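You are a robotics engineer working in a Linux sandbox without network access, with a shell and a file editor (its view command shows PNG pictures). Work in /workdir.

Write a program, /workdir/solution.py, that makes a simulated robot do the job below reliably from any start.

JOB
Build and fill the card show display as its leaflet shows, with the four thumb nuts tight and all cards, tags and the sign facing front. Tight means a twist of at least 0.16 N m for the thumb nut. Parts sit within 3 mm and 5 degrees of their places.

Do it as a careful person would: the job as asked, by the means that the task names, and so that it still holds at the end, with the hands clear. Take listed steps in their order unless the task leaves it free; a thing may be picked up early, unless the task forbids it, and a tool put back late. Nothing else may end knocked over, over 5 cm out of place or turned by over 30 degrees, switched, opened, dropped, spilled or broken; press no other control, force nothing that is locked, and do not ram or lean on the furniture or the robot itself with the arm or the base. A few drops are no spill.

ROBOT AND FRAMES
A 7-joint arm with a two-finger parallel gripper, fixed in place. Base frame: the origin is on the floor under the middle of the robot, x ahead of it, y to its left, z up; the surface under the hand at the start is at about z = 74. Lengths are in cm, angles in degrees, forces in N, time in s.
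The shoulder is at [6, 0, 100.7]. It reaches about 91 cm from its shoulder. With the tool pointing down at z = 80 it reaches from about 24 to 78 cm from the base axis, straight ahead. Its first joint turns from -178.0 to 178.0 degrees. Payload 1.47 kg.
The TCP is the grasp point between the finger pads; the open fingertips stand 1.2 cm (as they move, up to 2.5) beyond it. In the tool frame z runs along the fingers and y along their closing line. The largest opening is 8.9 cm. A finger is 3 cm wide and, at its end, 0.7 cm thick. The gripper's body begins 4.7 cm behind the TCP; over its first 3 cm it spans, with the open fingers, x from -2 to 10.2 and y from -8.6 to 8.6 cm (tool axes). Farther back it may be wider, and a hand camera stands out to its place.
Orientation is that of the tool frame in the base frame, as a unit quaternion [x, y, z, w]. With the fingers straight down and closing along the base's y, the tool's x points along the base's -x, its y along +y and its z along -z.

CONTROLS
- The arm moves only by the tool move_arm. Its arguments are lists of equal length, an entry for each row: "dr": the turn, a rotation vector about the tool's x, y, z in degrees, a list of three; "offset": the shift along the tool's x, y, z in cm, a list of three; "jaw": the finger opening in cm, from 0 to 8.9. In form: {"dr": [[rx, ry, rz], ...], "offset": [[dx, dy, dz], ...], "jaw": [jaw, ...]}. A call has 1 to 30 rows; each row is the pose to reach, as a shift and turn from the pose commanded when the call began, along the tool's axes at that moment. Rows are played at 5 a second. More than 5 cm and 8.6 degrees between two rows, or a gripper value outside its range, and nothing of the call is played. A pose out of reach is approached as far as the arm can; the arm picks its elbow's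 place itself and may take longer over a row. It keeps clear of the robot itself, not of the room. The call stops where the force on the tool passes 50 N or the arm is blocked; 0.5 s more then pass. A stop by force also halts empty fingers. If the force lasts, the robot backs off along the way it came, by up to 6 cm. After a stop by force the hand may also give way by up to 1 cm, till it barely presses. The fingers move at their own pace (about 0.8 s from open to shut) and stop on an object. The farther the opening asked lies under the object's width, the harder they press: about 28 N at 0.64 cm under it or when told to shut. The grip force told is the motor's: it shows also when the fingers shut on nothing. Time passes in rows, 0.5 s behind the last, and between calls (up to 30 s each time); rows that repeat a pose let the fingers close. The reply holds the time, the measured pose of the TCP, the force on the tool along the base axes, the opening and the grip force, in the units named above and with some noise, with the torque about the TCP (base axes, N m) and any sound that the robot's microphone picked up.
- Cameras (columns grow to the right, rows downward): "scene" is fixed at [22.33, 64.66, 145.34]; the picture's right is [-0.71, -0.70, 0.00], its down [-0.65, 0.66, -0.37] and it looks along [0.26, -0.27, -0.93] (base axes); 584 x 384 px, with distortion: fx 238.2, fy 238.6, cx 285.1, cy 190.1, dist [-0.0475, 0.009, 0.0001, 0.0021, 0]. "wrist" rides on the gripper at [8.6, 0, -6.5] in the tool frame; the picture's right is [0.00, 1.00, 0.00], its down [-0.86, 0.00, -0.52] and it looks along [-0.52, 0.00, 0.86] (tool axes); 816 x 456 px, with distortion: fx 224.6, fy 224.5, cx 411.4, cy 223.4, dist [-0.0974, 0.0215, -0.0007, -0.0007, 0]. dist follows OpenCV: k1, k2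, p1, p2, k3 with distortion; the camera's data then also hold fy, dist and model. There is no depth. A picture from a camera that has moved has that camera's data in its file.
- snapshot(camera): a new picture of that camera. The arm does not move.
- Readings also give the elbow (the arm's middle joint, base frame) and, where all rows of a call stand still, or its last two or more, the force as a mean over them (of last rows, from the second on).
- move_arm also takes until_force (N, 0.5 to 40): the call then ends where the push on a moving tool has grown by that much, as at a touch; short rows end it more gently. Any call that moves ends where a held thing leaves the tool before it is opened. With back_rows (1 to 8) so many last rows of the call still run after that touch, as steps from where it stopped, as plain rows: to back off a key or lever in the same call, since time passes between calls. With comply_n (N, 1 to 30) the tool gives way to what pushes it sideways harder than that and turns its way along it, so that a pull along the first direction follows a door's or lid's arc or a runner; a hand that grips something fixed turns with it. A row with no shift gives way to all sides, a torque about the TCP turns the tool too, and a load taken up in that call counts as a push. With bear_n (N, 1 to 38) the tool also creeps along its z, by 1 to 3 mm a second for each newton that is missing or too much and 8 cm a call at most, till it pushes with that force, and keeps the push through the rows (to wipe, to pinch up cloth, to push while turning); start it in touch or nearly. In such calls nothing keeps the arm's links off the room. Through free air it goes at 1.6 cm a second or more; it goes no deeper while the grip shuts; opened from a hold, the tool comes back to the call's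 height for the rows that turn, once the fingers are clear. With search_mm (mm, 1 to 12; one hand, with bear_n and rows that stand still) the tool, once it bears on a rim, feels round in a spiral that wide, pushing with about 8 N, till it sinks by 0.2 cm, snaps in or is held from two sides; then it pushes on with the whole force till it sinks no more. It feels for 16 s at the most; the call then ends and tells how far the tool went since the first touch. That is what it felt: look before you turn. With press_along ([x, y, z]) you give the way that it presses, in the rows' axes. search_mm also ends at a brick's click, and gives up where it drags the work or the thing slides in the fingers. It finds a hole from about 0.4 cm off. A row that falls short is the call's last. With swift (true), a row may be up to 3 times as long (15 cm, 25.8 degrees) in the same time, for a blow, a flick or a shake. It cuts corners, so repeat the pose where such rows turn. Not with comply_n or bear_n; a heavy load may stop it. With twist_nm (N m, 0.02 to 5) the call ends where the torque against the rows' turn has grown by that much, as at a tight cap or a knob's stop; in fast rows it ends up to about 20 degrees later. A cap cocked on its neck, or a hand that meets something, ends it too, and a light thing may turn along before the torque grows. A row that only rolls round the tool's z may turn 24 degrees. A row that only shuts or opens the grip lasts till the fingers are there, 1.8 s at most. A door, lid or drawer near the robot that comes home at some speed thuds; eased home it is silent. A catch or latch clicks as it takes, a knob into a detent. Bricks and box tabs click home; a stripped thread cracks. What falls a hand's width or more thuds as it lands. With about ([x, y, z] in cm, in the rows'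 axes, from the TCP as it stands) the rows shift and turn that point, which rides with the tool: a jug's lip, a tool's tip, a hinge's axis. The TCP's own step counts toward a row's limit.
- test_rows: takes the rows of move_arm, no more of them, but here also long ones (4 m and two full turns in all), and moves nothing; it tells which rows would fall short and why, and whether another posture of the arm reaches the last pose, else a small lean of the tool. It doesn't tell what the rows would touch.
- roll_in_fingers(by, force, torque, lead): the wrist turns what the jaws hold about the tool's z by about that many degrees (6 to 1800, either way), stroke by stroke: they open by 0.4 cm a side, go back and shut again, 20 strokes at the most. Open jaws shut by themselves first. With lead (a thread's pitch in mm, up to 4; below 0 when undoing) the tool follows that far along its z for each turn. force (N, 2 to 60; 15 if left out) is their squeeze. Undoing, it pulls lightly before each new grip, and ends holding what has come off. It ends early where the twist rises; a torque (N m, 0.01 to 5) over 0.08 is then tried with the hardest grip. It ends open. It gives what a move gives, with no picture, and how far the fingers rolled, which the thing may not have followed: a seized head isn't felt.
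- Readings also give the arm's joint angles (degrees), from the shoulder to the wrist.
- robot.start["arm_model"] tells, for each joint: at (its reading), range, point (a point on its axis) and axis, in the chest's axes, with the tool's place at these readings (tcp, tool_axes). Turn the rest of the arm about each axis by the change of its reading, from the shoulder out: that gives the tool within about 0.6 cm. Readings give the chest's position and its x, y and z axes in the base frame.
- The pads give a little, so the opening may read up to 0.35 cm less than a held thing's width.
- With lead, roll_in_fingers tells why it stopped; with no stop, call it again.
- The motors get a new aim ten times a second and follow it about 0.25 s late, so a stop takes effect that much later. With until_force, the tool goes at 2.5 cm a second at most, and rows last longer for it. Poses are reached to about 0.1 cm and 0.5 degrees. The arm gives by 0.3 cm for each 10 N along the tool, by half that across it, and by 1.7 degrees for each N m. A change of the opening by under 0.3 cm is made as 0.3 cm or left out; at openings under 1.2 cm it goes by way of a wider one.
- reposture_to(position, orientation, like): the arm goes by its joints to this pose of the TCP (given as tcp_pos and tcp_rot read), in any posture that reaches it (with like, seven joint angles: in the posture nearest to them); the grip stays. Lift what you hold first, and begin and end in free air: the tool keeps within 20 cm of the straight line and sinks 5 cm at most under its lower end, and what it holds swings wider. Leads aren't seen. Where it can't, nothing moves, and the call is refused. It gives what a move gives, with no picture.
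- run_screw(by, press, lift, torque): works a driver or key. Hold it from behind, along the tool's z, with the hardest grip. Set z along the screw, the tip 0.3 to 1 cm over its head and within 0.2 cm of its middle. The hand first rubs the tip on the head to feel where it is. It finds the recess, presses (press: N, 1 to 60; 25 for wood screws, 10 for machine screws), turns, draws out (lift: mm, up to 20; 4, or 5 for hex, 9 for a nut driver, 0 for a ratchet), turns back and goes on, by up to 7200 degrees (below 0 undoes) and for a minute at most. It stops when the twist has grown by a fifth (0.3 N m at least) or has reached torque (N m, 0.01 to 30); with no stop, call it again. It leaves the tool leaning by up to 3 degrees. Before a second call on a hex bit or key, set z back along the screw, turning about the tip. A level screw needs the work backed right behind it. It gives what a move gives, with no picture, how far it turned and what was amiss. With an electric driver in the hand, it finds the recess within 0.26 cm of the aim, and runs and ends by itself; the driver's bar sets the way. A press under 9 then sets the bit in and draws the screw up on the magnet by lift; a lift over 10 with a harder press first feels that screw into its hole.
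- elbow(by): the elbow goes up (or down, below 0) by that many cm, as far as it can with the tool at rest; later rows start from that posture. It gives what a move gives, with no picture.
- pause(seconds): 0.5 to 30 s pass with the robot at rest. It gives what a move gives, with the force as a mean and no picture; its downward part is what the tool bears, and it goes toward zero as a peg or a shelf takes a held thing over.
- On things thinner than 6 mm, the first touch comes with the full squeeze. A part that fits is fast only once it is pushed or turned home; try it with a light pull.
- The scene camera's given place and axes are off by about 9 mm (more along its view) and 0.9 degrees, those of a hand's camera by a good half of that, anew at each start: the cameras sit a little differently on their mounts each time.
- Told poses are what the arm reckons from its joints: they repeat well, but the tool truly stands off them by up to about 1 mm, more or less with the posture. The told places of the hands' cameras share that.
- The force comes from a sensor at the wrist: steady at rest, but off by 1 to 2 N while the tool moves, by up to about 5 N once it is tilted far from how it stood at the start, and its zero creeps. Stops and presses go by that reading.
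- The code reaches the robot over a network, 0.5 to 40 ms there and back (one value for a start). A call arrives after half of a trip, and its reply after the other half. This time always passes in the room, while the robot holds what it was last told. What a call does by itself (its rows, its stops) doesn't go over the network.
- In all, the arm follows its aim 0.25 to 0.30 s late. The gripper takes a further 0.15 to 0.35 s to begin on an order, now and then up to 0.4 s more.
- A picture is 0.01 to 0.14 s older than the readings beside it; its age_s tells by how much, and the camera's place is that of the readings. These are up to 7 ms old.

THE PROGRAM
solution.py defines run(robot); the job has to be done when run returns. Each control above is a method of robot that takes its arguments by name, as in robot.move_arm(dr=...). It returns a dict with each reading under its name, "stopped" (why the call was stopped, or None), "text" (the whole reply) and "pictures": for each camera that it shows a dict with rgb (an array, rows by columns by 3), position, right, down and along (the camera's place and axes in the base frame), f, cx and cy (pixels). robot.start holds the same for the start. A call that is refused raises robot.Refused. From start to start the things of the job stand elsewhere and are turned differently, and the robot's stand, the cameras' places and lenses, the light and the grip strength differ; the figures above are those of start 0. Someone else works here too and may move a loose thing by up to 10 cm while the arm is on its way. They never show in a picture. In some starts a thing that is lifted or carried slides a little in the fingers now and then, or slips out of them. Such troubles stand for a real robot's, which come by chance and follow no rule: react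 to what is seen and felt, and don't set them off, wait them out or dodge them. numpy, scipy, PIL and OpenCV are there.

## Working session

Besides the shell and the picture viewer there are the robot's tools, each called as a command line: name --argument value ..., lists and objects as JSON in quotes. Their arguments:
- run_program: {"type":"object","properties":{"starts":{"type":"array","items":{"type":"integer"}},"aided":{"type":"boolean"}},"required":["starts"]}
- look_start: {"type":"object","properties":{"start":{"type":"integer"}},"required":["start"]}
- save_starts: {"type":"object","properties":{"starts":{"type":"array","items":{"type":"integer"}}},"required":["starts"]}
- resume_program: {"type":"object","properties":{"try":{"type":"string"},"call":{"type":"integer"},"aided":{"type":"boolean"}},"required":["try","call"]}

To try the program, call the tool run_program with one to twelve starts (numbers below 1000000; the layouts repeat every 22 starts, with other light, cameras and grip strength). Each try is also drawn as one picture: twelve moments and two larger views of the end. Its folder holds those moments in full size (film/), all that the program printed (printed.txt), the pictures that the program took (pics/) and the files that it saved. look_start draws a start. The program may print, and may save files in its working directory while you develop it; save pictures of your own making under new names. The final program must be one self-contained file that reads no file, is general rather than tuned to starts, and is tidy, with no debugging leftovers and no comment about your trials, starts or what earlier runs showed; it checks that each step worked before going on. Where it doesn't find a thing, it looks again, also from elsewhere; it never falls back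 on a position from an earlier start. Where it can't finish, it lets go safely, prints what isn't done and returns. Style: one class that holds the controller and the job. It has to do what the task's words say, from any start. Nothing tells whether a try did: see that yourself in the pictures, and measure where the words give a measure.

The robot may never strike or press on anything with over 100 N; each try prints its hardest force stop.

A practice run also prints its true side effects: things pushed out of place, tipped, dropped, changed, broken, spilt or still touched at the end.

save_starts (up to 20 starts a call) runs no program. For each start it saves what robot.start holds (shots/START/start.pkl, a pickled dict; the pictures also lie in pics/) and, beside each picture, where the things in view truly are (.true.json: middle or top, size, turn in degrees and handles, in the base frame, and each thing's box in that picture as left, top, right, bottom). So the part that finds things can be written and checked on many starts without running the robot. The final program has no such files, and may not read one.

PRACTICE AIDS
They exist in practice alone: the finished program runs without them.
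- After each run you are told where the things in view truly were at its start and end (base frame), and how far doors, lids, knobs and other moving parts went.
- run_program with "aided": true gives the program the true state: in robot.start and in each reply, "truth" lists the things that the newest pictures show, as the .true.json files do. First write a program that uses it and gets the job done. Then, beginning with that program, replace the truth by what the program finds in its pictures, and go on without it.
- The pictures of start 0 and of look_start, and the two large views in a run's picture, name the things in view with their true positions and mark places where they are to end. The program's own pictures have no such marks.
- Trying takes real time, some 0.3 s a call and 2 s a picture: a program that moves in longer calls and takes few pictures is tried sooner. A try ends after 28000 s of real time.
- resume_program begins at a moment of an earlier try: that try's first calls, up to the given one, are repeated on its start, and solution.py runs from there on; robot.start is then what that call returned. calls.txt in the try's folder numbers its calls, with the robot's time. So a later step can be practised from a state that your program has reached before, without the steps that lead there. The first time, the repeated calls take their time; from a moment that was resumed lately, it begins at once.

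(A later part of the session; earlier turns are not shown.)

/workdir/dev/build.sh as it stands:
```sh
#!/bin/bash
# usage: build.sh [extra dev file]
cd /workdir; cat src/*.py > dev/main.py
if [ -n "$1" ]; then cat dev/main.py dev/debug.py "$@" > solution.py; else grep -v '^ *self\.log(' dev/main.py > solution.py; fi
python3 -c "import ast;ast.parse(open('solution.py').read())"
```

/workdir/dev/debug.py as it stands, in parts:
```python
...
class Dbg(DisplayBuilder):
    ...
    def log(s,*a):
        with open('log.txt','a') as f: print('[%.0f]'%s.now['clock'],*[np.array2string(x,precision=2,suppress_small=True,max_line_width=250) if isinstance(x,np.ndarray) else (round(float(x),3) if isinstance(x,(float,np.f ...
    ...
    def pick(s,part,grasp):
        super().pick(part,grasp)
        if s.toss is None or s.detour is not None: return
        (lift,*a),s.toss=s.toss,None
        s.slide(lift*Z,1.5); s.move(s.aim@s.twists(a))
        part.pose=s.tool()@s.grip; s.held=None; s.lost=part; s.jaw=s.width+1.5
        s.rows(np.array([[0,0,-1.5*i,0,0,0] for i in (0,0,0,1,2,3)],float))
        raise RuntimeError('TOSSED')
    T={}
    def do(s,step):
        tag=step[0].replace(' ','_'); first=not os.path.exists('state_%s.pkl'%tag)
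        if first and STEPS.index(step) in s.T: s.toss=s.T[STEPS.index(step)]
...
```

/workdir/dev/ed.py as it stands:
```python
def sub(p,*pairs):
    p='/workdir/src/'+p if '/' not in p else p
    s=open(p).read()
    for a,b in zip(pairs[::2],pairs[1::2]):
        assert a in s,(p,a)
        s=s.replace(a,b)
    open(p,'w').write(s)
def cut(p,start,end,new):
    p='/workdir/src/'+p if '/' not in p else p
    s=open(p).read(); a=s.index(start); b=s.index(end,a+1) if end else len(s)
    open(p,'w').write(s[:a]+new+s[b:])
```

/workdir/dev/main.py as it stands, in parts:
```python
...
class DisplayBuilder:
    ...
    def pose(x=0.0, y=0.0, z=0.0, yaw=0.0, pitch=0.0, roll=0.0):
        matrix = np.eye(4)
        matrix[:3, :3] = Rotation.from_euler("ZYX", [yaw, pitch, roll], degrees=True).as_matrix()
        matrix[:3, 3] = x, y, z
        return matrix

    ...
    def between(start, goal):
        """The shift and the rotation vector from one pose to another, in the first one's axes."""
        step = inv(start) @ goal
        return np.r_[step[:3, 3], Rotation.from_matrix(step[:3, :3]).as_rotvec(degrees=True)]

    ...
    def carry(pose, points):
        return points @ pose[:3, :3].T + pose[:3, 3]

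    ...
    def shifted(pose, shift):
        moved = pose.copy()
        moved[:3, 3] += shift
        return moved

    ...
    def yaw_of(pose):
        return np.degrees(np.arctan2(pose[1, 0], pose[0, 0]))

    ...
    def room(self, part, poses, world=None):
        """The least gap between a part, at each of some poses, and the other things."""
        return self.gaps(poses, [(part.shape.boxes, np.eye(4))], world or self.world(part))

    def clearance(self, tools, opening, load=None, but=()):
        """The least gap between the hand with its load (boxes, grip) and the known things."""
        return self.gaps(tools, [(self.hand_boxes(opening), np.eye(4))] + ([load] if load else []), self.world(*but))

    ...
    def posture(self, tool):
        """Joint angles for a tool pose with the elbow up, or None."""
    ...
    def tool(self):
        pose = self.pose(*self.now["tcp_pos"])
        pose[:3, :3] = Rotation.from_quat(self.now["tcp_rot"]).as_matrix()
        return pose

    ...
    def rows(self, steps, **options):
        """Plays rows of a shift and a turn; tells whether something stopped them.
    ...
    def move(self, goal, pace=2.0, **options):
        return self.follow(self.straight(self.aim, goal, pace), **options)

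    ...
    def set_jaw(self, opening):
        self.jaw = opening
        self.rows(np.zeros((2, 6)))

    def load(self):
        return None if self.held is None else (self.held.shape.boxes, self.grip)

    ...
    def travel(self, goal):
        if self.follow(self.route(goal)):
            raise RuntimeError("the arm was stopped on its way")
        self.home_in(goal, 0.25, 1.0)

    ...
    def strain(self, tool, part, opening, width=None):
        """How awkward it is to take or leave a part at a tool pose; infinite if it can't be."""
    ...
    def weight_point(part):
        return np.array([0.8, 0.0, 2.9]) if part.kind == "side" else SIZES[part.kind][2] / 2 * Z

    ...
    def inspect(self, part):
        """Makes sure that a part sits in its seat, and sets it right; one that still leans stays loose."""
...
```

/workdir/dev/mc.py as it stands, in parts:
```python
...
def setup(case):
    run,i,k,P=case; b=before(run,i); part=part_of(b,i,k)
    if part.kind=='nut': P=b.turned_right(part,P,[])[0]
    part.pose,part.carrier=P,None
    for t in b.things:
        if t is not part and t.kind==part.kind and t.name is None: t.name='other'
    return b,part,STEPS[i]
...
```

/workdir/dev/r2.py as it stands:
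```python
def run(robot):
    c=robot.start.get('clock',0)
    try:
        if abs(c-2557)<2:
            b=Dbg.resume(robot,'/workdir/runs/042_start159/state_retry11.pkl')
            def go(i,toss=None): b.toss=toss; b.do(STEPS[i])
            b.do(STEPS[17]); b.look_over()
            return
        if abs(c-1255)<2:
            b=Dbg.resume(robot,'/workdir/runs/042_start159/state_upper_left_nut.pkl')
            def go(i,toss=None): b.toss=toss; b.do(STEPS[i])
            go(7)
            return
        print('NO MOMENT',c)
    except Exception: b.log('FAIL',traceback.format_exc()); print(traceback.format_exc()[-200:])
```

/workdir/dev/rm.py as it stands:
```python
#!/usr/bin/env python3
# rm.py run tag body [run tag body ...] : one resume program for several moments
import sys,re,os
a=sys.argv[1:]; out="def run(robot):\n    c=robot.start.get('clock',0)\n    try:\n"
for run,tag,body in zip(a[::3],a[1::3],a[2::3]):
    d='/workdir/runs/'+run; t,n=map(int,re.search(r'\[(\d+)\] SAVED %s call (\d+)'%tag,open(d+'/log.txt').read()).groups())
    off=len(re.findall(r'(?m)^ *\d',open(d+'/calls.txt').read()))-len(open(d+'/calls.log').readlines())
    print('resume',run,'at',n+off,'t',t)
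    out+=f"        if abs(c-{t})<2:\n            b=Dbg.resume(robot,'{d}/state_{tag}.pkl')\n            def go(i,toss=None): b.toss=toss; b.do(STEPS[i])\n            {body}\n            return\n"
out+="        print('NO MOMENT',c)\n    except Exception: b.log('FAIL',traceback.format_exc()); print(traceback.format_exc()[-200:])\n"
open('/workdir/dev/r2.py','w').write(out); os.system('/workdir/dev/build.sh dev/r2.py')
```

```bash
cd /workdir && cat src/55_lost.py && cat src/30_motion.py
```

```text
    # ------------------------------------------------------------------ finding a part that fell

    @staticmethod
    def hue(colours):
        """Colours without their brightness."""
        logs = np.log(np.asarray(colours, np.float32) + 20.0)
        return logs - logs.mean(-1, keepdims=True)

    def clues(self, part, view):
        """A view's edge field and how like the part's each pixel's colour is, known things left out."""
        colour = COLOURS[part.kind if part.kind in COLOURS else part.name]
        unlike = (norm(self.hue(view.image) - self.hue(colour), axis=2) / (0.09 + 0.2 * norm(self.hue(colour)))) ** 2
        unlike += (np.log((view.image.mean(2) + 20.0) / (np.mean(colour) + 20.0)) / 0.8) ** 2
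        alike, strange = np.exp(-unlike / 2).astype(np.float32), np.ones(unlike.shape, np.float32)
        for thing in self.standing() + [self.fingers(view)]:
            _, pixels, normals, _ = self.seen_edges(thing, view)
            along = 4.0 * normals[:, ::-1] * [-1.0, 1.0]
            cv2.polylines(strange, list(np.rint(np.stack([pixels - along, pixels + along], 1)).astype(np.int32)),
                          False, 0.25, 2)
            if len(pixels) and thing.shape is part.shape and part.kind not in FLAT:
                cv2.fillConvexPoly(alike, cv2.convexHull(np.rint(pixels).astype(np.int32)), 0.0)
        return np.dstack([self.edge_field(view.image, view.faint, 0.5) * strange[..., None], alike])

    def heights(self, points, part, cell=0.2):
        """The height of whatever, other than a part, is known to lie under each of some points."""
        low = points.reshape(-1, 3).min(0)[:2]
        cells = np.rint((points[..., :2] - low) / cell).astype(int)
        chart = np.full(cells.reshape(-1, 2).max(0)[::-1] + 1, self.table, np.float32)
        signs = np.array(list(itertools.product((-1.0, 1.0), repeat=3)))
        boxes = self.solids([(t.shape.boxes, t.pose) for t in self.standing(part) if t.kind != "leaflet"])
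        corners = [middle + (signs * half) @ axes.T for middle, axes, half in zip(*boxes)]
        for box in sorted(corners, key=lambda box: box[:, 2].max()):
            outline = cv2.convexHull(np.rint((box[:, :2] - low) / cell).astype(np.int32))
            cv2.fillConvexPoly(chart, outline, float(box[:, 2].max()))
        return chart[cells[..., 1], cells[..., 0]]

    def guesses(self, part, near, spread, count):
        """Random poses in which a part may have come to rest near a pose; most parts fall over their foot."""
        dice, middle = self.dice, self.weight_point(part)
        rolls = np.choose(dice.integers(4, size=count), [
            dice.normal(0.0, 12.0, count), dice.uniform(-180.0, 180.0, count),
            dice.normal(95.0, 15.0, count), dice.normal(-95.0, 15.0, count)])
        if part.kind in LYING:
            rolls = dice.choice(LYING[part.kind], count) + dice.normal(0.0, 8.0, count) * (part.kind == "rail")
        wild = dice.random((2, count)) < (1.0 if part.kind == "nut" else 0.25)
        yaws = self.yaw_of(near) + np.where(wild[0], dice.uniform(-180.0, 180.0, count),
                                                 dice.normal(0.0, 6.0, count))
        pitches = dice.normal(0.0, 3.0, count) * (1.0 + 3.0 * wild[1]) * (part.kind != "nut")
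        poses = np.tile(np.eye(4), (count, 1, 1))
        on_edge = dice.choice((0.0, 90.0, -90.0), count, p=(0.7, 0.15, 0.15)) * (part.kind not in LYING)
        poses[:, :3, :3] = (Rotation.from_euler("ZYX", np.c_[yaws, pitches, rolls], degrees=True)
                            * Rotation.from_rotvec(np.outer(on_edge, Y), degrees=True)).as_matrix()
        poses[:, :3, 3] = self.carry(near, middle) - poses[:, :3, :3] @ middle
        poses[:, :2, 3] += dice.normal(0.0, spread, (count, 2)) * dice.choice((0.3, 1.0), (count, 1))
        outline = part.shape.edges[::1 + len(part.shape.edges) // 50, :3]
        points = outline @ poses[:, :3, :3].transpose(0, 2, 1) + poses[:, None, :3, 3]
        sunk = (np.abs(rolls) < 12.0) * dice.uniform(-0.7, 1.3, count).clip(0.0, 1.0) * HOLDER_DEPTH.get(part.kind, 0.0)
        ground = np.maximum(self.table, self.heights(points, part) - sunk[:, None])
        poses[:, 2, 3] += (ground - points[..., 2]).max(1)
        return poses

    def likeness(self, part, poses, views, fields, samples):
        """How well each of many poses of a part meets the edge fields of some views."""
        edges = part.shape.edges[self.dice.permutation(len(part.shape.edges))[:samples]].astype(np.float32)
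        scores = []
        for some in np.array_split(poses, 1 + len(poses) // 4000):
            turns = some[:, :3, :3].transpose(0, 2, 1)
            points, along = edges[:, :3] @ turns + some[:, None, :3, 3], edges[:, 3:6] @ turns
            inner = points - 0.17 * (edges[:, 6:9] + edges[:, 9:12]) @ turns
            found = total = 0.0
            for view, field in zip(views, fields):
                camera = self.camera(view)
                sight = (turns @ (camera[:3, 3] - some[:, :3, 3])[..., None])[..., 0]
                facing = np.maximum(*(sight @ edges[:, face].T for face in (slice(6, 9), slice(9, 12)))) > 0.0
                local, run = (points - camera[:3, 3]) @ camera[:3, :3], along @ camera[:3, :3]
                u, v = (run[..., i] * local[..., 2] - local[..., i] * run[..., 2] for i in (0, 1))
                seen = self.sample(field, self.project(view, points))
                edge = (seen[..., 0] * (v * v - u * u) - seen[..., 1] * 2 * u * v) / (u * u + v * v + 1e-6)
                alike = self.sample(field, self.project(view, inner))[..., 2]
                found += (facing * (edge * (0.25 + 0.75 * alike) + (0.5 if part.kind == "nut" else 0.1) * alike)).sum(1)
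                total += facing.sum(1)
            scores.append(found / np.maximum(total, 1))
        return np.concatenate(scores)

    def likely_poses(self, part, views, clues, spread):
        """The best few of many guessed poses, each of which has climbed toward the pictures."""
        poses, middle = [part.pose[None], self.guesses(part, part.pose, spread, 80000)], self.weight_point(part)
        if part.kind == "rail":
            poses += [self.guesses(part, spot, 1.5, 5000) for spot in self.spots(
                part.shape, self.table + 1.5, views, part.pose[:3, 3], 3.0 * spread, range(0, 180, 3), 0.3, 6)]
        poses = np.vstack(poses)
        freedom = np.repeat([1.0, 140.0 / max(SIZES[part.kind])], 3)
        if part.kind == "nut":
            freedom[2:5] = 0.0
        for blur, keep, brood, step in ((3.0, 1500, 1, 0.0), (2.5, 600, 14, 0.35), (2.0, 250, 24, 0.25),
                                        (1.5, 100, 40, 0.15), (1.0, 60, 60, 0.1), (1.0, 30, 60, 0.05)):
            fields = [cv2.GaussianBlur(field, (0, 0), blur) for field in clues]
            steps = self.dice.normal(0.0, step, (len(poses), brood, 6)) * freedom
            steps[:, 0] = 0.0
            moves = self.twists(steps.reshape(-1, 6)).reshape(-1, brood, 4, 4)
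            places = (poses[:, :3, :3] @ middle + poses[:, :3, 3])[:, None] + steps[..., :3]
            poses = moves @ poses[:, None]
            poses[..., :3, 3] = places - poses[..., :3, :3] @ middle
            scores = self.likeness(part, poses.reshape(-1, 4, 4), views, fields, 80 if step else 40).reshape(-1, brood)
            order = np.argsort(-scores.max(1))
            best = order, scores.argmax(1)[order]
            sorts = np.rint(np.c_[places[best] / 0.7, 2.5 * poses[best][:, :3, 2]])
            first = np.sort(np.unique(sorts, axis=0, return_index=True)[1])[:keep]
            poses = poses[best][first]
        return list(poses)

    def likeliest(self, part, views, spread, hints):
        """The score, the support and a stand-in at the pose that the pictures bear out best."""
        clues, found = [self.clues(part, view) for view in views], []
        fields = [cv2.GaussianBlur(field, (0, 0), 1.0) for field in clues]
        middle, tilt = self.weight_point(part), 2.5 if part.kind == "nut" else 5.0
        for pose in hints + [part.pose] + self.likely_poses(part, views, clues, spread):
            probe = self.probe(part)
            probe.pose = pose
            support = self.fit(probe, views, (0.3, 0.3, 0.2, tilt, tilt, 6.0),
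                               self.pose(*self.carry(pose, middle)), (3.0, 2.0, 1.5, 1.5))
            lowest = self.carry(probe.pose, part.shape.edges[:, :3])[:, 2].min()
            if lowest > self.table - 0.6 and self.is_new(probe, self.standing()):
                score = support + self.likeness(part, probe.pose[None], views, fields, 200)[0]
                found.append((score + 0.03 * probe.pose[2, 2], support, probe))
        self.log("  likeliest", *["%.2f/%.2f/%d" % (f[0], f[1], np.degrees(np.arccos(f[2].pose[2, 2]))) for f in sorted(found, key=lambda f: -f[0])[:5]])
        return max(found, key=lambda option: option[0], default=(0.0, 0.0, part))

    def bedded(self, part, pose):
        """The pose, tipped a little till the part rests on what lies under it, if that is near."""
        middle, outline = self.weight_point(part), part.shape.edges[:, :3]
        levers = np.array([norm(np.cross(axis, outline - middle), axis=1).max() for axis in (X, Y, Z)])
        tips = self.dice.normal(0.0, 0.2, (3000, 3)) * self.dice.random((3000, 1))
        turns = Rotation.from_rotvec((tips / levers) @ pose[:3, :3].T * [1.0, 1.0, 0.0]).as_matrix() @ pose[:3, :3]
        points = self.carry(pose, middle) + (outline - middle) @ turns.transpose(0, 2, 1)
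        rises = (self.heights(points, part, 0.1) - points[..., 2]).max(1)
        best = np.argmin(rises + 0.15 * norm(tips, axis=1))
        if abs(rises[best]) > 0.3:
            return pose
        bedded = np.eye(4)
        bedded[:3] = np.c_[turns[best], self.carry(pose, middle) - turns[best] @ middle + rises[best] * Z]
        return bedded

    def face(self, part, view):
        """Of the face that a flat part shows: its pixels and how well they show, by level, and 1 for the back."""
        length, thickness, height = SIZES[part.kind]
        sight = self.carry(inv(part.pose), self.camera(view)[:3, 3]) - height / 2 * Z
        points = self.carry(part.pose, np.stack(np.broadcast_arrays(
            np.linspace(-0.35, 0.35, 40) * length, np.sign(sight[1]) * thickness / 2, LEVELS[:, None] * height), -1))
        pixels = self.project(view, points)
        shown = ~self.hidden(view, points[:, ::3].reshape(-1, 3), part).reshape(len(LEVELS), -1).any(1)
        shown &= ((pixels > 0.0) & (pixels < view.image.shape[1::-1])).all((1, 2))
        return pixels, shown * (sight[1] / norm(sight) * min(1.0, 25.0 / norm(sight))) ** 2, int(sight[1] > 0.0)

    def face_views(self, part):
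        """A picture of each face of a flat part that stands, from where it shows best."""
        point, options, views = self.carry(part.pose, self.weight_point(part)), ([], []), []
        for turn, tilt in itertools.product(range(-150, 151, 15), (0.0, -15.0)):
            tool = self.vantage(point, 17.0 + SIZES[part.kind][2] / 2, turn, tilt)
            _, shown, back = self.face(part, self.foreseen(tool))
            if self.posture(tool) is not None:
                options[back].append((shown @ LEVELS ** 2, tool))
        for some in filter(None, options):
            self.travel(max(some, key=lambda option: option[0])[1])
            views.append(self.look())
        return views

    def misprint(self, probe, view):
        """How badly a rail's slots, or the print on a flat part's face, agree with its pose."""
        if probe.kind == "rail":
            return (0.4 - self.support(probe, [view])) * len(self.seen_edges(probe, view)[0])
        pixels, shown, back = self.face(probe, view)
        logs = np.log(self.sample(view.image, pixels) + 20.0)
        grey = logs.mean(2)
        ink = np.minimum(1.0, (grey - cv2.blur(grey, (15, 1))).std(1) / 0.09)
        printed, tinted = (1.0 * (low < LEVELS) * (LEVELS < high)
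                           for low, high in (PRINT[probe.kind][back], CARD_TINT[back]))
        miss = (shown * (ink - printed) ** 2).mean()
        if probe.kind == "card":
            dye = np.log(np.add(COLOURS[probe.name], 20.0) / (PAPER + 20.0))
            tint = logs.mean(1) @ dye / norm(dye)
            borders = np.minimum(shown[3:], shown[:-3]) * (tinted[3:] - tinted[:-3])
            miss -= borders @ np.tanh((tint[3:] - tint[:-3]) / 0.25) / 12.0
        return miss

    def turned_right(self, part, pose, views):
        """Of the poses with the same outline, the one that print and former pose speak for, and any doubt of it."""
        if part.kind == "nut":
            return pose @ self.pose(yaw=np.degrees(np.arctan2(-pose[2, 0], pose[2, 1]))), False
        if part.kind == "side":
            return pose, False
        middle, options = self.pose(z=SIZES[part.kind][2] / 2), []
        for yaw, roll in itertools.product((0.0, 180.0), repeat=2):
            probe = self.probe(part)
            probe.pose = pose @ middle @ self.pose(yaw=yaw, roll=roll) @ inv(middle)
            kept = (probe.pose[:3, :3] * part.pose[:3, :3]).sum(0)
            miss = sum(self.misprint(probe, view) for view in views) - 0.3 * (kept.min() > 0.85 and not part.doubtful)
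            options.append((miss - kept @ (0.01, 0.0, 0.005), probe.pose))
        self.log("  print", part.doubtful, np.array([option[0] for option in options]))
        best, second, *_ = sorted(options, key=lambda option: option[0])
        return best[1], part.kind in FLAT and second[0] - best[0] < 0.2

    def free_slots(self, kind, part):
        """The tray with a kind's holders, and the slots in it that hold nothing but this part."""
        name, slots = self.holder_slots(kind)
        tray = self.named[name]
        return tray, [slot for slot in slots
                      if all(norm((tray.pose @ slot - t.pose)[:3, 3]) > 1.5 for t in self.standing(part))]

    def sits_in(self, part, seat):
        x, y, z = self.between(seat, part.pose)[:3]
        along, up = (seat[:3, :3].T @ part.pose[:3, axis] for axis in (0, 2))
        return (np.hypot(x, y) < 0.4 and -0.4 < z < HOME.get(part.kind, 0.3) and up[2] > 0.985
                and (part.kind == "nut" or along[0] > 0.998))

    def recount(self, views, point):
        """Makes sure of the loose rails and nuts near a point, which a falling part may have pushed."""
        for kind in ("rail", "nut"):
            near = [t for t in self.standing() if t.kind == kind and t.carrier is None
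                    and norm(t.pose[:2, 3] - point[:2]) < 8.0 + SIZES[kind][0] / 2]
            gone = [t for t in near if self.support(t, views) < 0.5 and not self.update(t, views, rough=True)]
            self.things = [t for t in self.things if all(t is not other for other in gone)]
            for part in self.loose_parts(kind, views, point, 24.0, len(gone)) if gone else ():
                self.log("  recount", kind, self.chk(part))
                self.add_thing(part)

    def find_lost(self, step):
        """Finds the part that isn't where it was: in its seat, in a holder or wherever it fell."""
        part, finds, self.jaw = self.lost, [], OPEN
        point = np.r_[part.pose[:2, 3], self.table + 1.0 + SIZES[part.kind][2] / 2]
        self.log("LOST", part.name or part.kind, point)
        for distance, spread, turns in ((26.0, 5.0, (-110.0, 0.0, 110.0)), (40.0, 14.0, (-135.0, -45.0, 45.0, 135.0))):
            views = [self.view_of(point, distance, turn, 10.0) for turn in turns]
            for station in map(self.named.get, STATIONS):
                if norm(station.pose[:2, 3] - point[:2]) < 22.0 and not self.align(station, views, 1.2):
                    self.search(station)
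            self.recount(views, point)
            tray, slots = self.free_slots(part.kind, part)
            hints = [self.seat(step)] + [tray.pose @ slot for slot in slots]
            for roll in {"rail": LYING["rail"], "nut": (0.0,)}.get(part.kind, ()):
                hints += [t.pose for t in self.loose_parts(part.kind, views, point, 12.0 + 2.0 * spread, 1, roll)]
            *_, probe = self.likeliest(part, views, spread, hints)
            close = self.sights(probe, 3)
            finds.append((*self.likeliest(probe, close, 0.7, hints), close + views))
            if finds[-1][0] > 0.98:
                break
        score, support, probe, views = max(finds, key=lambda find: find[0])
        if score < 0.8 or support < 0.5:
            raise RuntimeError("it can't be found")
        part.pose, part.doubtful = self.turned_right(part, self.bedded(part, probe.pose), views)
        if part.doubtful and abs(part.pose[2, 1]) < 0.7:
            part.pose, part.doubtful = self.turned_right(part, part.pose, views + self.face_views(part))
        part.name, part.carrier, self.lost = None if part.kind in COLOURS else part.name, None, None
        self.log("  found", support, int(np.degrees(np.arccos(part.pose[2, 2]))), self.chk(part))
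        for slot, yaw in itertools.product(slots, (0.0, 180.0)):
            if self.sits_in(part, tray.pose @ slot @ self.pose(yaw=yaw)):
                part.pose, part.carrier = tray.pose @ slot @ self.pose(yaw=yaw), tray
        if any(self.sits_in(part, seat) for seat in self.twins(part.kind, self.seat(step))):
            self.take_as_placed(part, step)

    # ------------------------------------------------------------------ the arm

    def read_arm(self, start):
        """Takes the arm's joints and axes from its model."""
        model, chest = start["arm_model"], np.eye(4)
        chest[:3, :3], chest[:3, 3] = np.transpose(start["chest axes"]), start["chest position"]
        self.rest_angles = np.array(model["at"], float)
        self.joint_points = self.carry(chest, np.array(model["point"], float))
        self.joint_axes = np.array(model["axis"], float) @ chest[:3, :3].T
        self.joint_axes /= norm(self.joint_axes, axis=1)[:, None]
        tool = self.pose(*model["tcp"])
        tool[:3, :3] = Rotation.from_matrix(np.transpose(model["tool_axes"])).as_matrix()
        self.rest_tool = chest @ tool
        self.shoulder = self.joint_points[1]
        wrist = self.carry(inv(self.rest_tool), self.joint_points[5])
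        self.wrist_back, self.wrist_aside = -wrist[2], norm(wrist[:2])

    def forward(self, angles):
        """The tool's pose at these joint angles, and its change per radian of each joint."""
        turns = Rotation.from_rotvec(self.joint_axes * (angles - self.rest_angles)[:, None],
                                     degrees=True).as_matrix()
        chain, points, axes = np.eye(4), [], []
        for turn, point, axis in zip(turns, self.joint_points, self.joint_axes):
            points.append(self.carry(chain, point))
            axes.append(chain[:3, :3] @ axis)
            link = np.eye(4)
            link[:3, :3], link[:3, 3] = turn, point - turn @ point
            chain = chain @ link
        tool, axes = chain @ self.rest_tool, np.array(axes)
        return tool, np.vstack([np.cross(axes, tool[:3, 3] - np.array(points)).T, 30.0 * axes.T])

    def posture(self, tool):
        """Joint angles for a tool pose with the elbow up, or None."""
        if self.stretch(tool) > ARM_SPAN:
            return None
        angles = np.array([self.bearing(tool), 12.0, 0.0, 105.0, 0.0, 80.0, self.wrist_roll(tool)])
        ease = np.array([1.0, 1.0, 0.05, 1.0, 1.0, 1.0, 1.0])
        for _ in range(60):
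            reached, slopes = self.forward(angles)
            turn = Rotation.from_matrix(tool[:3, :3] @ reached[:3, :3].T).as_rotvec()
            miss = np.r_[tool[:3, 3] - reached[:3, 3], 30.0 * turn]
            if norm(miss) < 0.05:
                return self.wrap(angles)
            slopes = slopes * ease
            step = np.degrees(ease * (slopes.T @ np.linalg.solve(slopes @ slopes.T + np.eye(6), miss)))
            angles = angles + step * min(1.0, 15.0 / np.abs(step).max())
            angles[3] = np.clip(angles[3], 30.0, 175.0)
        return None

    def stretch(self, tool):
        """How far the wrist is from the shoulder at a tool pose."""
        x, y, z = (self.shoulder - tool[:3, 3]) @ tool[:3, :3]
        return np.hypot(np.hypot(x, y) - self.wrist_aside, z + self.wrist_back)

    def bearing(self, pose):
        x, y = pose[:2, 3] - self.shoulder[:2]
        return np.degrees(np.arctan2(y, x))

    def distance(self, pose):
        return norm(pose[:2, 3] - self.shoulder[:2])

    def around(self, bearing, distance, height):
        angle = np.radians(bearing)
        return np.r_[self.shoulder[:2] + distance * np.array([np.cos(angle), np.sin(angle)]), height]

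    def wrist_roll(self, tool):
        """About what the last joint reads at a tool pose; it is 0 with the camera facing in."""
        return self.wrap(self.bearing(tool) - self.heading_of(tool) - 180.0)

    def within_reach(self, tool, span=ARM_SPAN - 0.5):
        """The pose, drawn in toward the robot as far as the arm needs."""
        inward = -(self.around(self.bearing(tool), 1.0, 0.0) - self.around(0.0, 0.0, 0.0))
        while self.stretch(tool) > span and self.distance(tool) > 25.0:
            tool = self.shifted(tool, 0.25 * inward)
        return tool

    # ------------------------------------------------------------------ motion

    def tool(self):
        pose = self.pose(*self.now["tcp_pos"])
        pose[:3, :3] = Rotation.from_quat(self.now["tcp_rot"]).as_matrix()
        return pose

    def opening(self):
        return self.now["gripper_width"]

    def call(self, control, **arguments):
        """Uses one of the robot's controls and keeps its readings."""
        try:
            reply = getattr(self.robot, control)(**arguments)
        except self.robot.Refused as refusal:
            raise RuntimeError(f"{control} was refused: {refusal}") from refusal
        if "tcp_pos" in reply:
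            self.now = reply
        if control not in ("move_arm", "pause", "snapshot"):
            self.aim = self.tool()
        return reply

    def rows(self, steps, **options):
        """Plays rows of a shift and a turn; tells whether something stopped them.

        The joints stick a little, so the commanded pose (aim) is reckoned from the rows and only
        drawn part of the way toward each reading.
        """
        steps = np.asarray(steps, float)
        reply = self.call("move_arm", offset=steps[:, :3].tolist(), dr=steps[:, 3:].tolist(),
                          jaw=[float(self.jaw)] * len(steps), **options)
        self.aim = self.aim @ self.twists(steps[-1])
        lag = self.between(self.aim, self.tool())
        lost = reply["stopped"] or norm(lag[:3]) > 0.25 or norm(lag[3:]) > 1.0
        self.aim = self.aim @ self.twists(lag * (1.0 if lost else 0.35))
        if self.held is not None and (self.opening() < self.width / 2 or "left the tool" in (reply["stopped"] or "")):
            self.held.pose, self.lost, self.held = self.tool() @ self.grip, self.held, None
            raise RuntimeError("it slipped out of the fingers")
        return bool(reply["stopped"])

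    def follow(self, way, **options):
        """Moves through closely spaced poses; tells whether something stopped the arm."""
        way = list(way) + [way[-1]]
        while way:
            start, steps = self.aim, []
            while way and len(steps) < 30:
                step = self.between(start, way[0])
                last = steps[-1] if steps else np.zeros(6)
                if steps and norm(step[3:]) > 150.0:
                    break
                excess = max(norm((step - last)[:3]) / 4.5, norm((step - last)[3:]) / 8.2)
                if excess > 1.0:
                    step = last + (step - last) / np.ceil(excess)
                else:
                    way.pop(0)
                steps.append(step)
            if self.rows(steps, **options):
                return True
            if way and norm(self.between(self.tool(), start @ self.twists(steps[-1]))[:3]) > 5.0:
                return True
        return False

    def straight(self, start, goal, pace=2.0):
        step = self.between(start, goal)
        count = int(np.ceil(max(norm(step[:3]) / pace, norm(step[3:]) / 6.0, 1.0)))
        return list(start @ self.twists(np.outer(np.arange(1, count + 1) / count, step)))

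    def move(self, goal, pace=2.0, **options):
        return self.follow(self.straight(self.aim, goal, pace), **options)

    def home_in(self, goal, shift=0.07, turn=0.35):
        """Moves a short way through free air, till the tool reads close to its goal."""
        for _ in range(4):
            miss = self.between(self.tool(), goal)
            if norm(miss[:3]) < shift and norm(miss[3:]) < turn:
                return
            if self.move(goal, until_force=7.0):
                raise RuntimeError("the hand met something")
        if norm(self.between(self.tool(), goal)[:3]) > 0.4:
            self.unreached.append(goal)
            raise RuntimeError("the arm doesn't reach its goal")

    def slide(self, shift, pace, **options):
        return self.move(self.shifted(self.aim, shift), pace, **options)

    def set_jaw(self, opening):
        self.jaw = opening
        self.rows(np.zeros((2, 6)))

    def load(self):
        return None if self.held is None else (self.held.shape.boxes, self.grip)

    def arc(self, start, goal, turn):
        """Poses round the robot from start to goal while the heading changes by turn.

        A hand that leans steeply is put upright for the turn.
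        """
        if max(self.lean(start), self.lean(goal)) > STEEP and abs(turn) > 30.0:
            first, last = (self.hand(p[:3, 3], self.heading_of(p)) for p in (start, goal))
            return self.straight(start, first) + self.arc(first, last, turn) + self.straight(last, goal)
        ends = np.array([[self.bearing(p), self.distance(p), p[2, 3]] for p in (start, goal)])
        heading = self.heading_of(start)
        lean = self.pose(yaw=-heading) @ self.shifted(start, -start[:3, 3])
        last_lean = self.pose(yaw=-heading - turn) @ self.shifted(goal, -goal[:3, 3])
        tip = self.between(lean, last_lean)
        length = norm((ends[1] - ends[0]) * [np.radians(ends[:, 1].max()), 1.0, 1.0])
        count = int(np.ceil(max(length / 3.0, (abs(turn) + norm(tip)) / 7.0, 1.0)))
        return [self.pose(*self.around(*(ends[0] + part * (ends[1] - ends[0]))), heading + part * turn)
                @ lean @ self.twists(part * tip) for part in np.arange(1, count + 1) / count]

    def route(self, goal):
        """The simplest way to goal that keeps the hand and its load clear of the known things."""
        start, angles = self.aim, self.posture(goal)
        if angles is None:
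            raise RuntimeError("a place is out of reach")
        rolls = [joint + self.wrap(self.wrist_roll(tool) - joint)
                 for tool, joint in ((start, self.now["joint angles"][6]), (goal, angles[6]))]
        turn = self.bearing(goal) - self.bearing(start) - (rolls[1] - rolls[0])
        opening = max(self.jaw, self.opening())
        end_gaps = self.clearance([start, goal], opening, self.load())
        options = itertools.product((0.0, 4.0, 9.0, 14.0, 20.0, 26.0), *[(0.0, 7.0, -7.0, 14.0, -14.0)] * 2)
        best = None
        for rise, *asides in sorted(options, key=lambda o: o[0] + 1.5 * (abs(o[1]) + abs(o[2]))):
            height = max(start[2, 3], goal[2, 3]) + rise
            if height > 122.0 and rise:
                continue
            first, last = [self.shifted(tool, aside * self.pose(yaw=self.heading_of(tool))[:3, 0])
                           for tool, aside in zip((start, goal), asides)]
            stops = [start, first] + [self.shifted(p, (height - p[2, 3]) * Z) for p in (first, last)]
            stops = [start] + [self.within_reach(p, ARM_SPAN) for p in stops[1:] + [last]] + [goal]
            way = []
            for leg, (a, b) in enumerate(zip(stops, stops[1:])):
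                if leg == 2:
                    way += self.arc(a, b, turn)
                elif norm(a - b) > 0.01:
                    way += self.straight(a, b, 2.5) + [b] * (leg < 2)
            way = [self.within_reach(p, ARM_SPAN) for p in way]
            points = np.array([p[:3, 3] for p in way])
            wanted = np.minimum.reduce([np.full(len(way), 2.0)] + [
                gap - 0.15 + 0.1 * norm(points - tool[:3, 3], axis=1)
                for gap, tool in zip(end_gaps, (start, goal))])
            gaps = self.clearance(way, opening, self.load())
            lack = (wanted - gaps).max()
            if lack <= 0.0:
                return way
            if gaps.min() > min(0.5, end_gaps.min() - 0.15) and (best is None or lack < best[0]):
                best = lack, way
        if best is None:
            raise RuntimeError("no free way to the next place")
        return best[1]

    def travel(self, goal):
        if self.follow(self.route(goal)):
            raise RuntimeError("the arm was stopped on its way")
        self.home_in(goal, 0.25, 1.0)

    def unwind(self, bearing):
        """Puts the arm in its plain elbow-up posture, high above the table."""
        start = self.tool()
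        self.move(self.within_reach(self.shifted(start, max(0.0, SURVEY_HEIGHT - start[2, 3]) * Z)), 3.0)
        goal = self.hand(self.around(bearing, 50.0, SURVEY_HEIGHT), bearing + 180.0, 20.0)
        self.call("reposture_to", position=goal[:3, 3].tolist(), like=self.posture(goal).tolist(),
                  orientation=Rotation.from_matrix(goal[:3, :3]).as_quat().tolist())
```

```bash
cd /workdir/dev && python3 mc.py show "[0,1,147,187,236]"; cat mc1.txt 2>/dev/null | awk '{print $2,$3}' | sort | uniq -c; ls; grep SAVED ../runs/042_start157/log.txt | head -30; grep SAVED ../runs/042_start164/log.txt | head -30
```

```text
      2 nut NONE
      2 nut detour
      3 rail NONE
      2 sign drag
      2 tag drag
ba.py
base.py
baseline_026.py
build.sh
cam.py
cl.sh
clean_037.py
clean_042.py
clean_045.py
debug.py
delta0.npy
drops.py
e1.py
ed.py
exp.py
f1.py
g1.py
g2.py
g3.py
g4.py
g5.py
g6.py
h2.py
h3.py
h4.py
h5.py
hov.pkl
hov.py
l2.py
l3.py
leaf.py
lg.sh
lint.py
lv.sh
m1.py
m2.py
m3.py
m4.py
main.py
mc.pkl
mc.py
mc0.txt
mc1.txt
mcr.sh
meas.py
mont.py
off.py
overview.py
overview.txt
overview2.py
plan.py
r1.py
r2.py
r3.py
r4.py
rm.py
rs.sh
s1.py
s2.py
s3.py
src_037
src_045
st1.py
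st2.py
sum.sh
t.py
t1.py
t10.py
t11.py
t12.py
t2.py
t3.py
t4.py
t5.py
t6.py
t7.py
t8.py
t9.py
tl.py
why.py
why2.py
why3.py
why4.py
why9.py
x1.py
x2.py
[83] SAVED explored call 38
[280] SAVED left_side call 145
[338] SAVED right_side call 180
[382] SAVED lower_rail call 207
[584] SAVED lower_left_nut call 242
[792] SAVED lower_right_nut call 283
[836] SAVED upper_rail call 311
[1038] SAVED upper_left_nut call 345
[1237] SAVED upper_right_nut call 379
[1322] SAVED white_tag call 428
[1411] SAVED pink_tag call 480
[1504] SAVED teal_tag call 533
[1590] SAVED sign call 584
[1666] SAVED blue_card call 622
[1780] SAVED red_card call 685
[1920] SAVED green_card call 763
[2005] SAVED yellow_card call 811
[2110] SAVED orange_card call 867
[2195] SAVED purple_card call 914
[79] SAVED explored call 36
[283] SAVED left_side call 158
[350] SAVED right_side call 195
[474] SAVED lower_rail call 277
[674] SAVED lower_left_nut call 312
[879] SAVED lower_right_nut call 349
[1103] SAVED retry1 call 496
[1136] SAVED upper_rail call 517
[1344] SAVED upper_left_nut call 553
[1581] SAVED upper_right_nut call 591
[1666] SAVED white_tag call 640
[1758] SAVED pink_tag call 698
[1840] SAVED teal_tag call 747
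[1999] SAVED sign call 842
[2098] SAVED blue_card call 895
[2182] SAVED red_card call 943
[2286] SAVED green_card call 999
[2368] SAVED yellow_card call 1046
[2484] SAVED orange_card call 1109
[2555] SAVED purple_card call 1148
```

```bash
cd /workdir && python3 - <<'E'
import sys; sys.path.insert(0,'dev')
from ed import sub
sub('dev/debug.py',"""        if s.toss is None or s.detour is not None: return
""","""        if s.toss is None or s.detour is not None: return
        if isinstance(s.toss,list):
            poses,s.toss=s.toss,None
            best=min(((up+.02*min(99,s.strain(s.shifted(P,up*Z)@inv(s.grip),part,s.width+1.5)),s.shifted(P,up*Z)) for P in poses for up in np.arange(.3,5,.4) if s.room(part,[s.shifted(P,up*Z)])[0]>0.05 and s.clearance([s.shifted(P,up*Z)@inv(s.grip)],s.width+1.5)[0]>.3 and s.posture(s.shifted(P,up*Z)@inv(s.grip)) is not None),key=lambda o:o[0])
            s.log('DUMP',best[0]); s.travel(s.shifted(best[1],3*Z)@inv(s.grip)); s.move(best[1]@inv(s.grip),.5,until_force=4.0)
            part.pose=s.tool()@s.grip; s.held=None; s.lost=part; s.set_jaw(s.width+1.5)
            s.rows(np.array([[0,0,-1.5*i,0,0,0] for i in (1,2,3)],float))
            raise RuntimeError('DUMPED')
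""")
E
cd dev; python3 - <<'E'
from mc import *
L=pickle.load(open('/workdir/dev/mc.pkl','rb'))
b,part,step=setup(L[0])
pl=b.named['plinth'].pose
print(b.between(pl,part.pose), b.yaw_of(pl), b.between(pl,b.named['card tray'].pose), b.between(pl,b.named['kit tray'].pose))
print(b.between(pl,b.pose(*b.carry(part.pose,b.weight_point(part)))))
import inspect
print(inspect.getsource(b.stood))
E
```

```text
[-16.72  -0.18   0.12  89.64 -10.01  -9.94] -50.29524526266908 [-31.51  -6.62  -0.06   0.01   0.07   3.61] [30.36 -0.66 -0.07  0.14 -0.06  3.16]
[-17.18  -2.23   0.12   0.02  -0.06  50.3 ]
    def stood(self, kind, **turn):
        """The pose, so turned, in which a kind of part stands over the origin."""
        pose = self.pose(**turn)
        points = self.carry(pose, self.shapes[kind].edges[:, :3])
        return self.shifted(pose, -np.r_[(points.min(0) + points.max(0))[:2] / 2, points[:, 2].min()])
```

View /workdir/view/a.png

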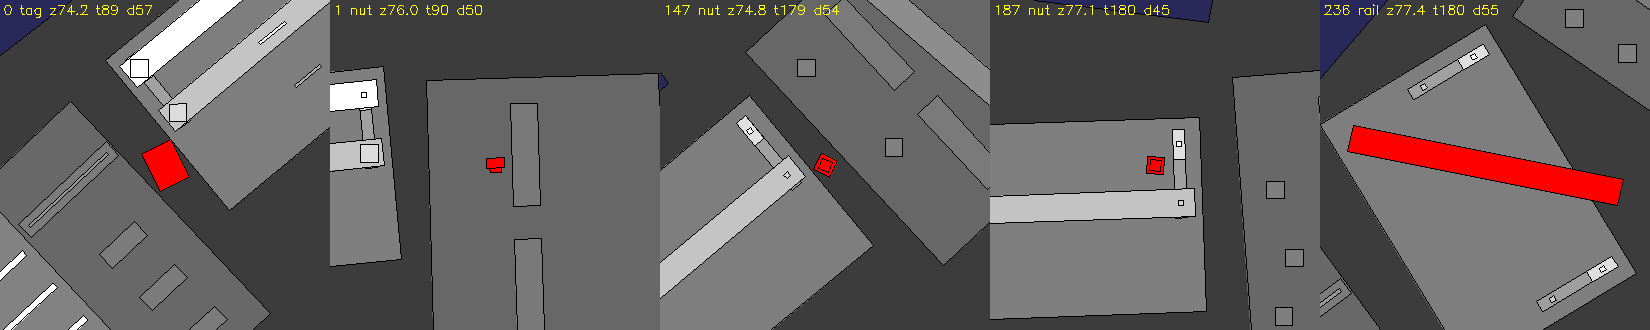

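```bash
cd /workdir && python3 dev/rm.py 042_start157 pink_tag "go(10,[b.shifted(b.named['plinth'].pose@b.pose(-17.2,y,0,yaw)@b.pose(roll=r),0*Z) for y,yaw,r in ((-1.5,0,28),(-1.5,180,-28))])" 042_start164 upper_left_nut "go(7,[P for yaw in (0,180) for P in b.twins('nut',b.named['kit tray'].pose@b.pose(-5.2,6,.9,yaw)@b.stood('nut',roll=72))])"
```

```text
resume 042_start157 at 480 t 1411
resume 042_start164 at 553 t 1344
```

resume_program --try "042_start157" --call 480 --aided true

```text
start 157: the program ran to its end; ended at 1829 s after 184 calls; force stops 0; side effects: none; picture: runs/046_start157/film.png
truly, at the start (base frame, cm): display plinth middle [45.5, 36.4, 75.1], turned -50.0 degrees; slotted rail middle [68.3, 11.9, 76.0], turned -131.0 degrees; slotted rail middle [71.0, 5.6, 76.0], turned 43.0 degrees; stepped side middle [57.9, 9.4, 80.3], turned -47.0 degrees; stepped side middle [68.2, 18.9, 80.3], turned -47.0 degrees; red card slab middle [17.8, 62.6, 81.7], turned -47.0 degrees; blue card slab middle [7.7, 53.1, 81.7], turned -47.0 degrees; yellow card slab middle [24.5, 68.9, 81.7], turned -47.0 degrees; green card slab middle [14.4, 59.4, 81.7], turned -47.0 degrees; purple card slab middle [21.2, 65.7, 81.7], turned -47.0 degrees; orange card slab middle [11.1, 56.2, 81.7], turned -47.0 degrees; white price tag middle [20.3, 48.5, 77.0], turned -47.0 degrees; pink price tag middle [24.7, 52.6, 77.0], turned -47.0 degrees; teal price tag middle [16.0, 44.4, 77.0], turned -47.0 degrees; display sign middle [30.4, 58.2, 76.4], turned -47.0 degrees; thumb nut middle [51.3, 12.1, 75.6], turned 133.0 degrees
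truly, at the end (base frame, cm): display plinth middle [45.5, 36.4, 75.1], turned -50.0 degrees; slotted rail middle [51.1, 41.1, 83.5], turned -50.0 degrees; slotted rail middle [46.5, 37.2, 79.5], turned 130.0 degrees; stepped side middle [57.0, 29.3, 80.2], turned -51.0 degrees; stepped side middle [40.6, 49.0, 80.2], turned -51.0 degrees; red card slab middle [17.8, 62.6, 81.7], turned -47.0 degrees; blue card slab middle [7.8, 53.1, 81.7], turned -47.0 degrees; yellow card slab middle [24.5, 68.9, 81.7], turned -47.0 degrees; green card slab middle [14.5, 59.4, 81.7], turned -47.0 degrees; purple card slab middle [21.2, 65.7, 81.7], turned -47.0 degrees; orange card slab middle [11.1, 56.3, 81.7], turned -47.0 degrees; white price tag middle [42.1, 33.5, 77.3], turned -50.0 degrees; pink price tag middle [46.5, 37.2, 81.7], turned -50.0 degrees; teal price tag middle [51.1, 41.2, 85.7], turned -50.0 degrees; display sign middle [30.4, 58.2, 76.4], turned -47.0 degrees; thumb nut middle [38.3, 47.1, 81.3], turned -119.0 degrees
```

resume_program --try "042_start164" --call 553 --aided true

```text
start 164: the program ran to its end; ended at 1620 s after 68 calls; force stops 0; side effects: none; picture: runs/047_start164/film.png
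truly, at the start (base frame, cm): display plinth middle [48.3, -0.5, 75.1], turned -84.0 degrees; slotted rail middle [43.9, -35.5, 76.0], turned 2.0 degrees; slotted rail middle [41.9, -45.3, 75.7], turned 10.0 degrees; stepped side middle [36.7, -29.6, 80.3], turned -88.0 degrees; stepped side middle [50.7, -29.1, 80.3], turned -88.0 degrees; red card slab middle [45.0, 37.4, 81.7], turned -90.0 degrees; blue card slab middle [31.2, 37.4, 81.7], turned -90.0 degrees; yellow card slab middle [54.2, 37.5, 81.7], turned -90.0 degrees; green card slab middle [40.4, 37.4, 81.7], turned -90.0 degrees; purple card slab middle [49.6, 37.5, 81.7], turned -90.0 degrees; orange card slab middle [35.8, 37.4, 81.7], turned -90.0 degrees; white price tag middle [37.3, 25.4, 77.0], turned -90.0 degrees; pink price tag middle [43.3, 25.4, 77.0], turned -90.0 degrees; teal price tag middle [31.3, 25.4, 77.0], turned -90.0 degrees; display sign middle [51.3, 25.7, 76.4], turned -90.0 degrees; thumb nut middle [31.8, -25.1, 75.6], turned -123.0 degrees
truly, at the end (base frame, cm): display plinth middle [48.3, -0.5, 75.1], turned -84.0 degrees; slotted rail middle [49.6, -0.4, 79.5], turned -84.0 degrees; slotted rail middle [55.5, 0.1, 83.5], turned -84.0 degrees; stepped side middle [53.7, -12.9, 80.2], turned -84.0 degrees; stepped side middle [51.2, 12.6, 80.2], turned -85.0 degrees; red card slab middle [45.0, 37.4, 81.7], turned -90.0 degrees; blue card slab middle [31.2, 37.4, 81.7], turned -90.0 degrees; yellow card slab middle [54.2, 37.5, 81.7], turned -90.0 degrees; green card slab middle [40.4, 37.4, 81.7], turned -90.0 degrees; purple card slab middle [49.6, 37.5, 81.7], turned -90.0 degrees; orange card slab middle [35.8, 37.4, 81.7], turned -90.0 degrees; white price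 tag middle [37.3, 25.4, 77.0], turned -90.0 degrees; pink price tag middle [43.3, 25.4, 77.0], turned -90.0 degrees; teal price tag middle [31.3, 25.4, 77.0], turned -90.0 degrees; display sign middle [51.3, 25.7, 76.4], turned -90.0 degrees; thumb nut middle [56.7, -12.6, 85.3], turned -141.0 degrees
```

```bash
cd /workdir; grep -v -E "tap |align|likeliest|rim|felt" runs/046_start157/log.txt | cut -c1-190 | head -70; echo; grep -v -E "tap |align|likeliest|rim|felt" runs/047_start164/log.txt | cut -c1-190 | head -30
```

```text
[1411] STEP teal tag
[1411] pick teal tag [ 0.   -0.    4.15] [ 0. -0.  1.] 0.3 1.9
[1421]   gripped 0.3 [-0.62 -0.62  0.33] [ 0.06 -0.03  0.01] [-0.01 -0.01  0.03 -0.17  0.09 -0.01] [ 55.8  15.4  21.2 131.5  -9.6  34.4 130.9]
[1424]   lifted 0.3 [-0.1 -0.6  0. ] [ 0.1  -0.02  0.01] T:-0.0 -0.0 0.0 tilt 0
[1424] DUMP 0.458
[1437] SAVED retry1 call 12
[1437] RETRY DUMPED [('teal price tag', [32.7, 48.1, 74.1], 130.0, 90)]
[1438] LOST teal tag [33.46 48.81 77.12]
[1483]   print False [2.1  0.4  1.88 2.12]
[1483]   found 0.854 90 T:0.0 0.1 0.0 tilt 90 !!
[1483] SAVED found2 call 34
[1492]   plan 525 59:1.9+18 w4.2 l0 35:0.1+18 w4.2 l0 35:1.4+20 w3.4 l-29 2:7.5+20 w3.4 l60 1.05
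[1492] pick teal tag [ 0.1  -2.28  2.1 ] [ 0. -0.  1.] 4.2 5.1
[1524]   update teal tag 1.0 1.0 [-0.    0.01  0.02 -0.01  0.14 -0.08]
[1530]   ground 0.045 [-0.1 -0.4  0.9] [0.06 0.   0.  ]
[1533]   gripped 4.22 [-0.24 -0.48  0.38] [ 0.06 -0.03  0.01] [ 0.   -0.02  0.03 -0.24 -0.07 -0.03] [ 59.5  31.7   1.7 109.4  -1.5  38.8 -67.9]
[1535]   lifted 4.22 [-0.2 -0.6  0. ] [ 0.09 -0.03  0.01] T:0.0 0.0 0.0 tilt 90 !!
[1547]   held T:0.0 0.0 -0.1 tilt 90 !!
[1547]   watch 0.972 0.972 [-0.03  0.11 -0.   -0.03  0.03 -0.89] T:0.0 0.0 -0.1 tilt 90 !!
[1561] SAVED put3 call 58
[1561] LOST teal tag [68.8   7.38 77.12]
[1599]   print False [ 2.52 -0.08  2.09  2.53]
[1599]   found 1.0 90 T:-0.1 -0.0 -0.0 tilt 90 !!
[1599] SAVED found4 call 77
[1599]   plan 58 59:1.4+20 w3.4 l-30 2:7.5+20 w3.4 l60 1.05
[1599] pick teal tag [ 0.   -2.77  3.22] [0.5  0.   0.87] 3.4 4.3
[1620]   update teal tag 1.0 1.0 [-0.06  0.03 -0.08  0.34  0.08 -0.08]
[1626]   ground 0.061 [-0.6 -0.3  1.4] [ 0.08 -0.06  0.05]
[1632]   gripped 3.4 [-0.45 -0.3   0.39] [ 0.07 -0.01  0.03] [-0.   -0.02 -0.   -0.09 -0.15 -0.07] [ 28.6  56.2 -16.2  67.8 -15.6  68.7 -62.5]
[1634]   lifted 3.4 [-0.6 -0.2  0.3] [ 0.06 -0.06  0.06] T:0.0 -0.0 -0.0 tilt 90 !!
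[1651]   held T:0.0 0.0 0.1 tilt 0
[1651]   watch 0.941 0.889 [-0.    0.02 -0.05 -0.08  0.03 -0.05] T:0.0 0.0 0.1 tilt 0
[1671]   home [-0.02  0.05 -0.    0.21 -0.17 -0.18] [-0.4 -0.4  0.7] [0.01 0.02 0.03]
[1683] SAVED put5 call 110
[1683] LOST teal tag [24.67 52.63 77.12]
[1726]   print False [-0.3   0.07  0.1   0.05]
[1726]   found 0.968 0 T:0.1 -0.0 0.0 tilt 0
[1726] SAVED found6 call 130
[1726] pick teal tag [ 0.   -0.    4.15] [0. 0. 1.] 0.3 1.9
[1746]   gripped 0.3 [-0.86 -0.78  0.49] [ 0.09 -0.01  0.02] [-0.01 -0.01 -0.05 -0.18 -0.04 -0.  ] [ 87.8  31.7 -19.3 106.3  14.5  44.5 107.5]
[1748]   lifted 0.3 [-0.5 -0.6  0.2] [ 0.09 -0.07  0.  ] T:0.0 -0.0 0.1 tilt 0
[1757]   held T:0.0 -0.1 0.0 tilt 1
[1757]   update upper rail 1.0 1.0 [ 0.01 -0.   -0.   -0.    0.    0.03]
[1778]   home [-0.02  0.02 -0.03  0.17  0.06 -0.05] [-0.6 -0.8  1.4] [ 0.09 -0.06  0.  ]
[1794]   stance teal tag 0.879 0.02 T:-0.0 -0.0 0.0 tilt 0
[1802]   nudge -5.157 [-0.03 -0.02  0.02] T:-0.1 -0.2 0.0 tilt 5 !!
[1806]   nudge 1.1 [-0.04 -0.01 -0.08] T:-0.0 -0.0 0.0 tilt 2
[1828]   stance teal tag 0.841 -0.018 T:-0.0 0.0 0.0 tilt 0
[1828] SAVED teal_tag call 184

[1344] STEP upper right nut
[1344] pick None [0.   0.   2.74] [-0.  0.  1.] 2.5 4.1
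[1350]   update nut 0.785 0.719 [ 0.11 -0.   -0.01 -0.    0.    0.  ]
[1355]   gripped 2.32 [-0.23  0.17  0.23] [ 0.   -0.05 -0.02] [ 0.03 -0.03 -0.04  0.12  0.2  -0.15] [-17.    2.7 -26.9 151.9   2.9  25.5  13.3]
[1357]   lifted 2.32 [-0.4 -0.1 -0.3] [ 0.03 -0.04 -0.02] T:-0.0 -0.1 0.0 tilt 0
[1357] DUMP 2.738
[1368] SAVED retry2 call 11
[1368] RETRY DUMPED []
[1370] LOST nut [ 50.22 -26.11  75.67]
[1390] loose nut [0.85 0.51 0.22 0.07 0.02 0.   0.   0.  ]
[1414]   found 0.774 0 T:0.0 0.1 -0.0 tilt 0
[1414] SAVED found3 call 32
[1414] pick None [0.   0.   2.74] [-0.  0.  1.] 2.5 4.1
[1423]   update nut 0.857 0.862 [-0.01 -0.   -0.   -0.    0.    0.  ]
[1428]   gripped 2.32 [-0.24  0.09  0.19] [ 0.03 -0.01 -0.02] [ 0.04  0.03 -0.03 -0.22 -0.06 -0.01] [-52.8  26.2  26.7 120.3 -19.4  37.4  10.1]
[1430]   lifted 2.32 [-0.2  0.1 -0.3] [ 0.01 -0.02 -0.02] T:0.1 0.2 0.0 tilt 0
[1439]   held T:-0.1 0.2 0.0 tilt 0
[1439]   update upper rail 0.903 0.625 [-0.03  0.01  0.05  0.03 -0.07  0.  ]
[1455]   home [ 0.04 -0.06  0.58  0.06 -0.   -0.21] [-0.2 -1.4  0.9] [ 0.   -0.01 -0.02]
[1525]   roll ['', 'fingers rolled: 1140.0', 'strokes: 7'] [  -0.02    0.1     2.97   23.36 -178.24    1.62]
[1585]   roll ['', 'fingers rolled: 910.0', 'strokes: 6'] [  -0.03    0.07    2.6     7.37 -179.62    1.26]
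[1610]   roll ['', 'fingers rolled: 123.0', 'strokes: 3', 'stopped: the twist at the wrist rose to the torque asked for'] [  -0.09    0.08    2.54  145.76 -104.83    0.36]
[1612]   tight True [ 0.6  0.5 -0.1] [ 0.    0.01 -0.24]
[1620]   stance upper right nut 0.914 0.007 T:0.1 0.0 0.0 tilt 0
[1620] SAVED upper_right_nut call 68
```

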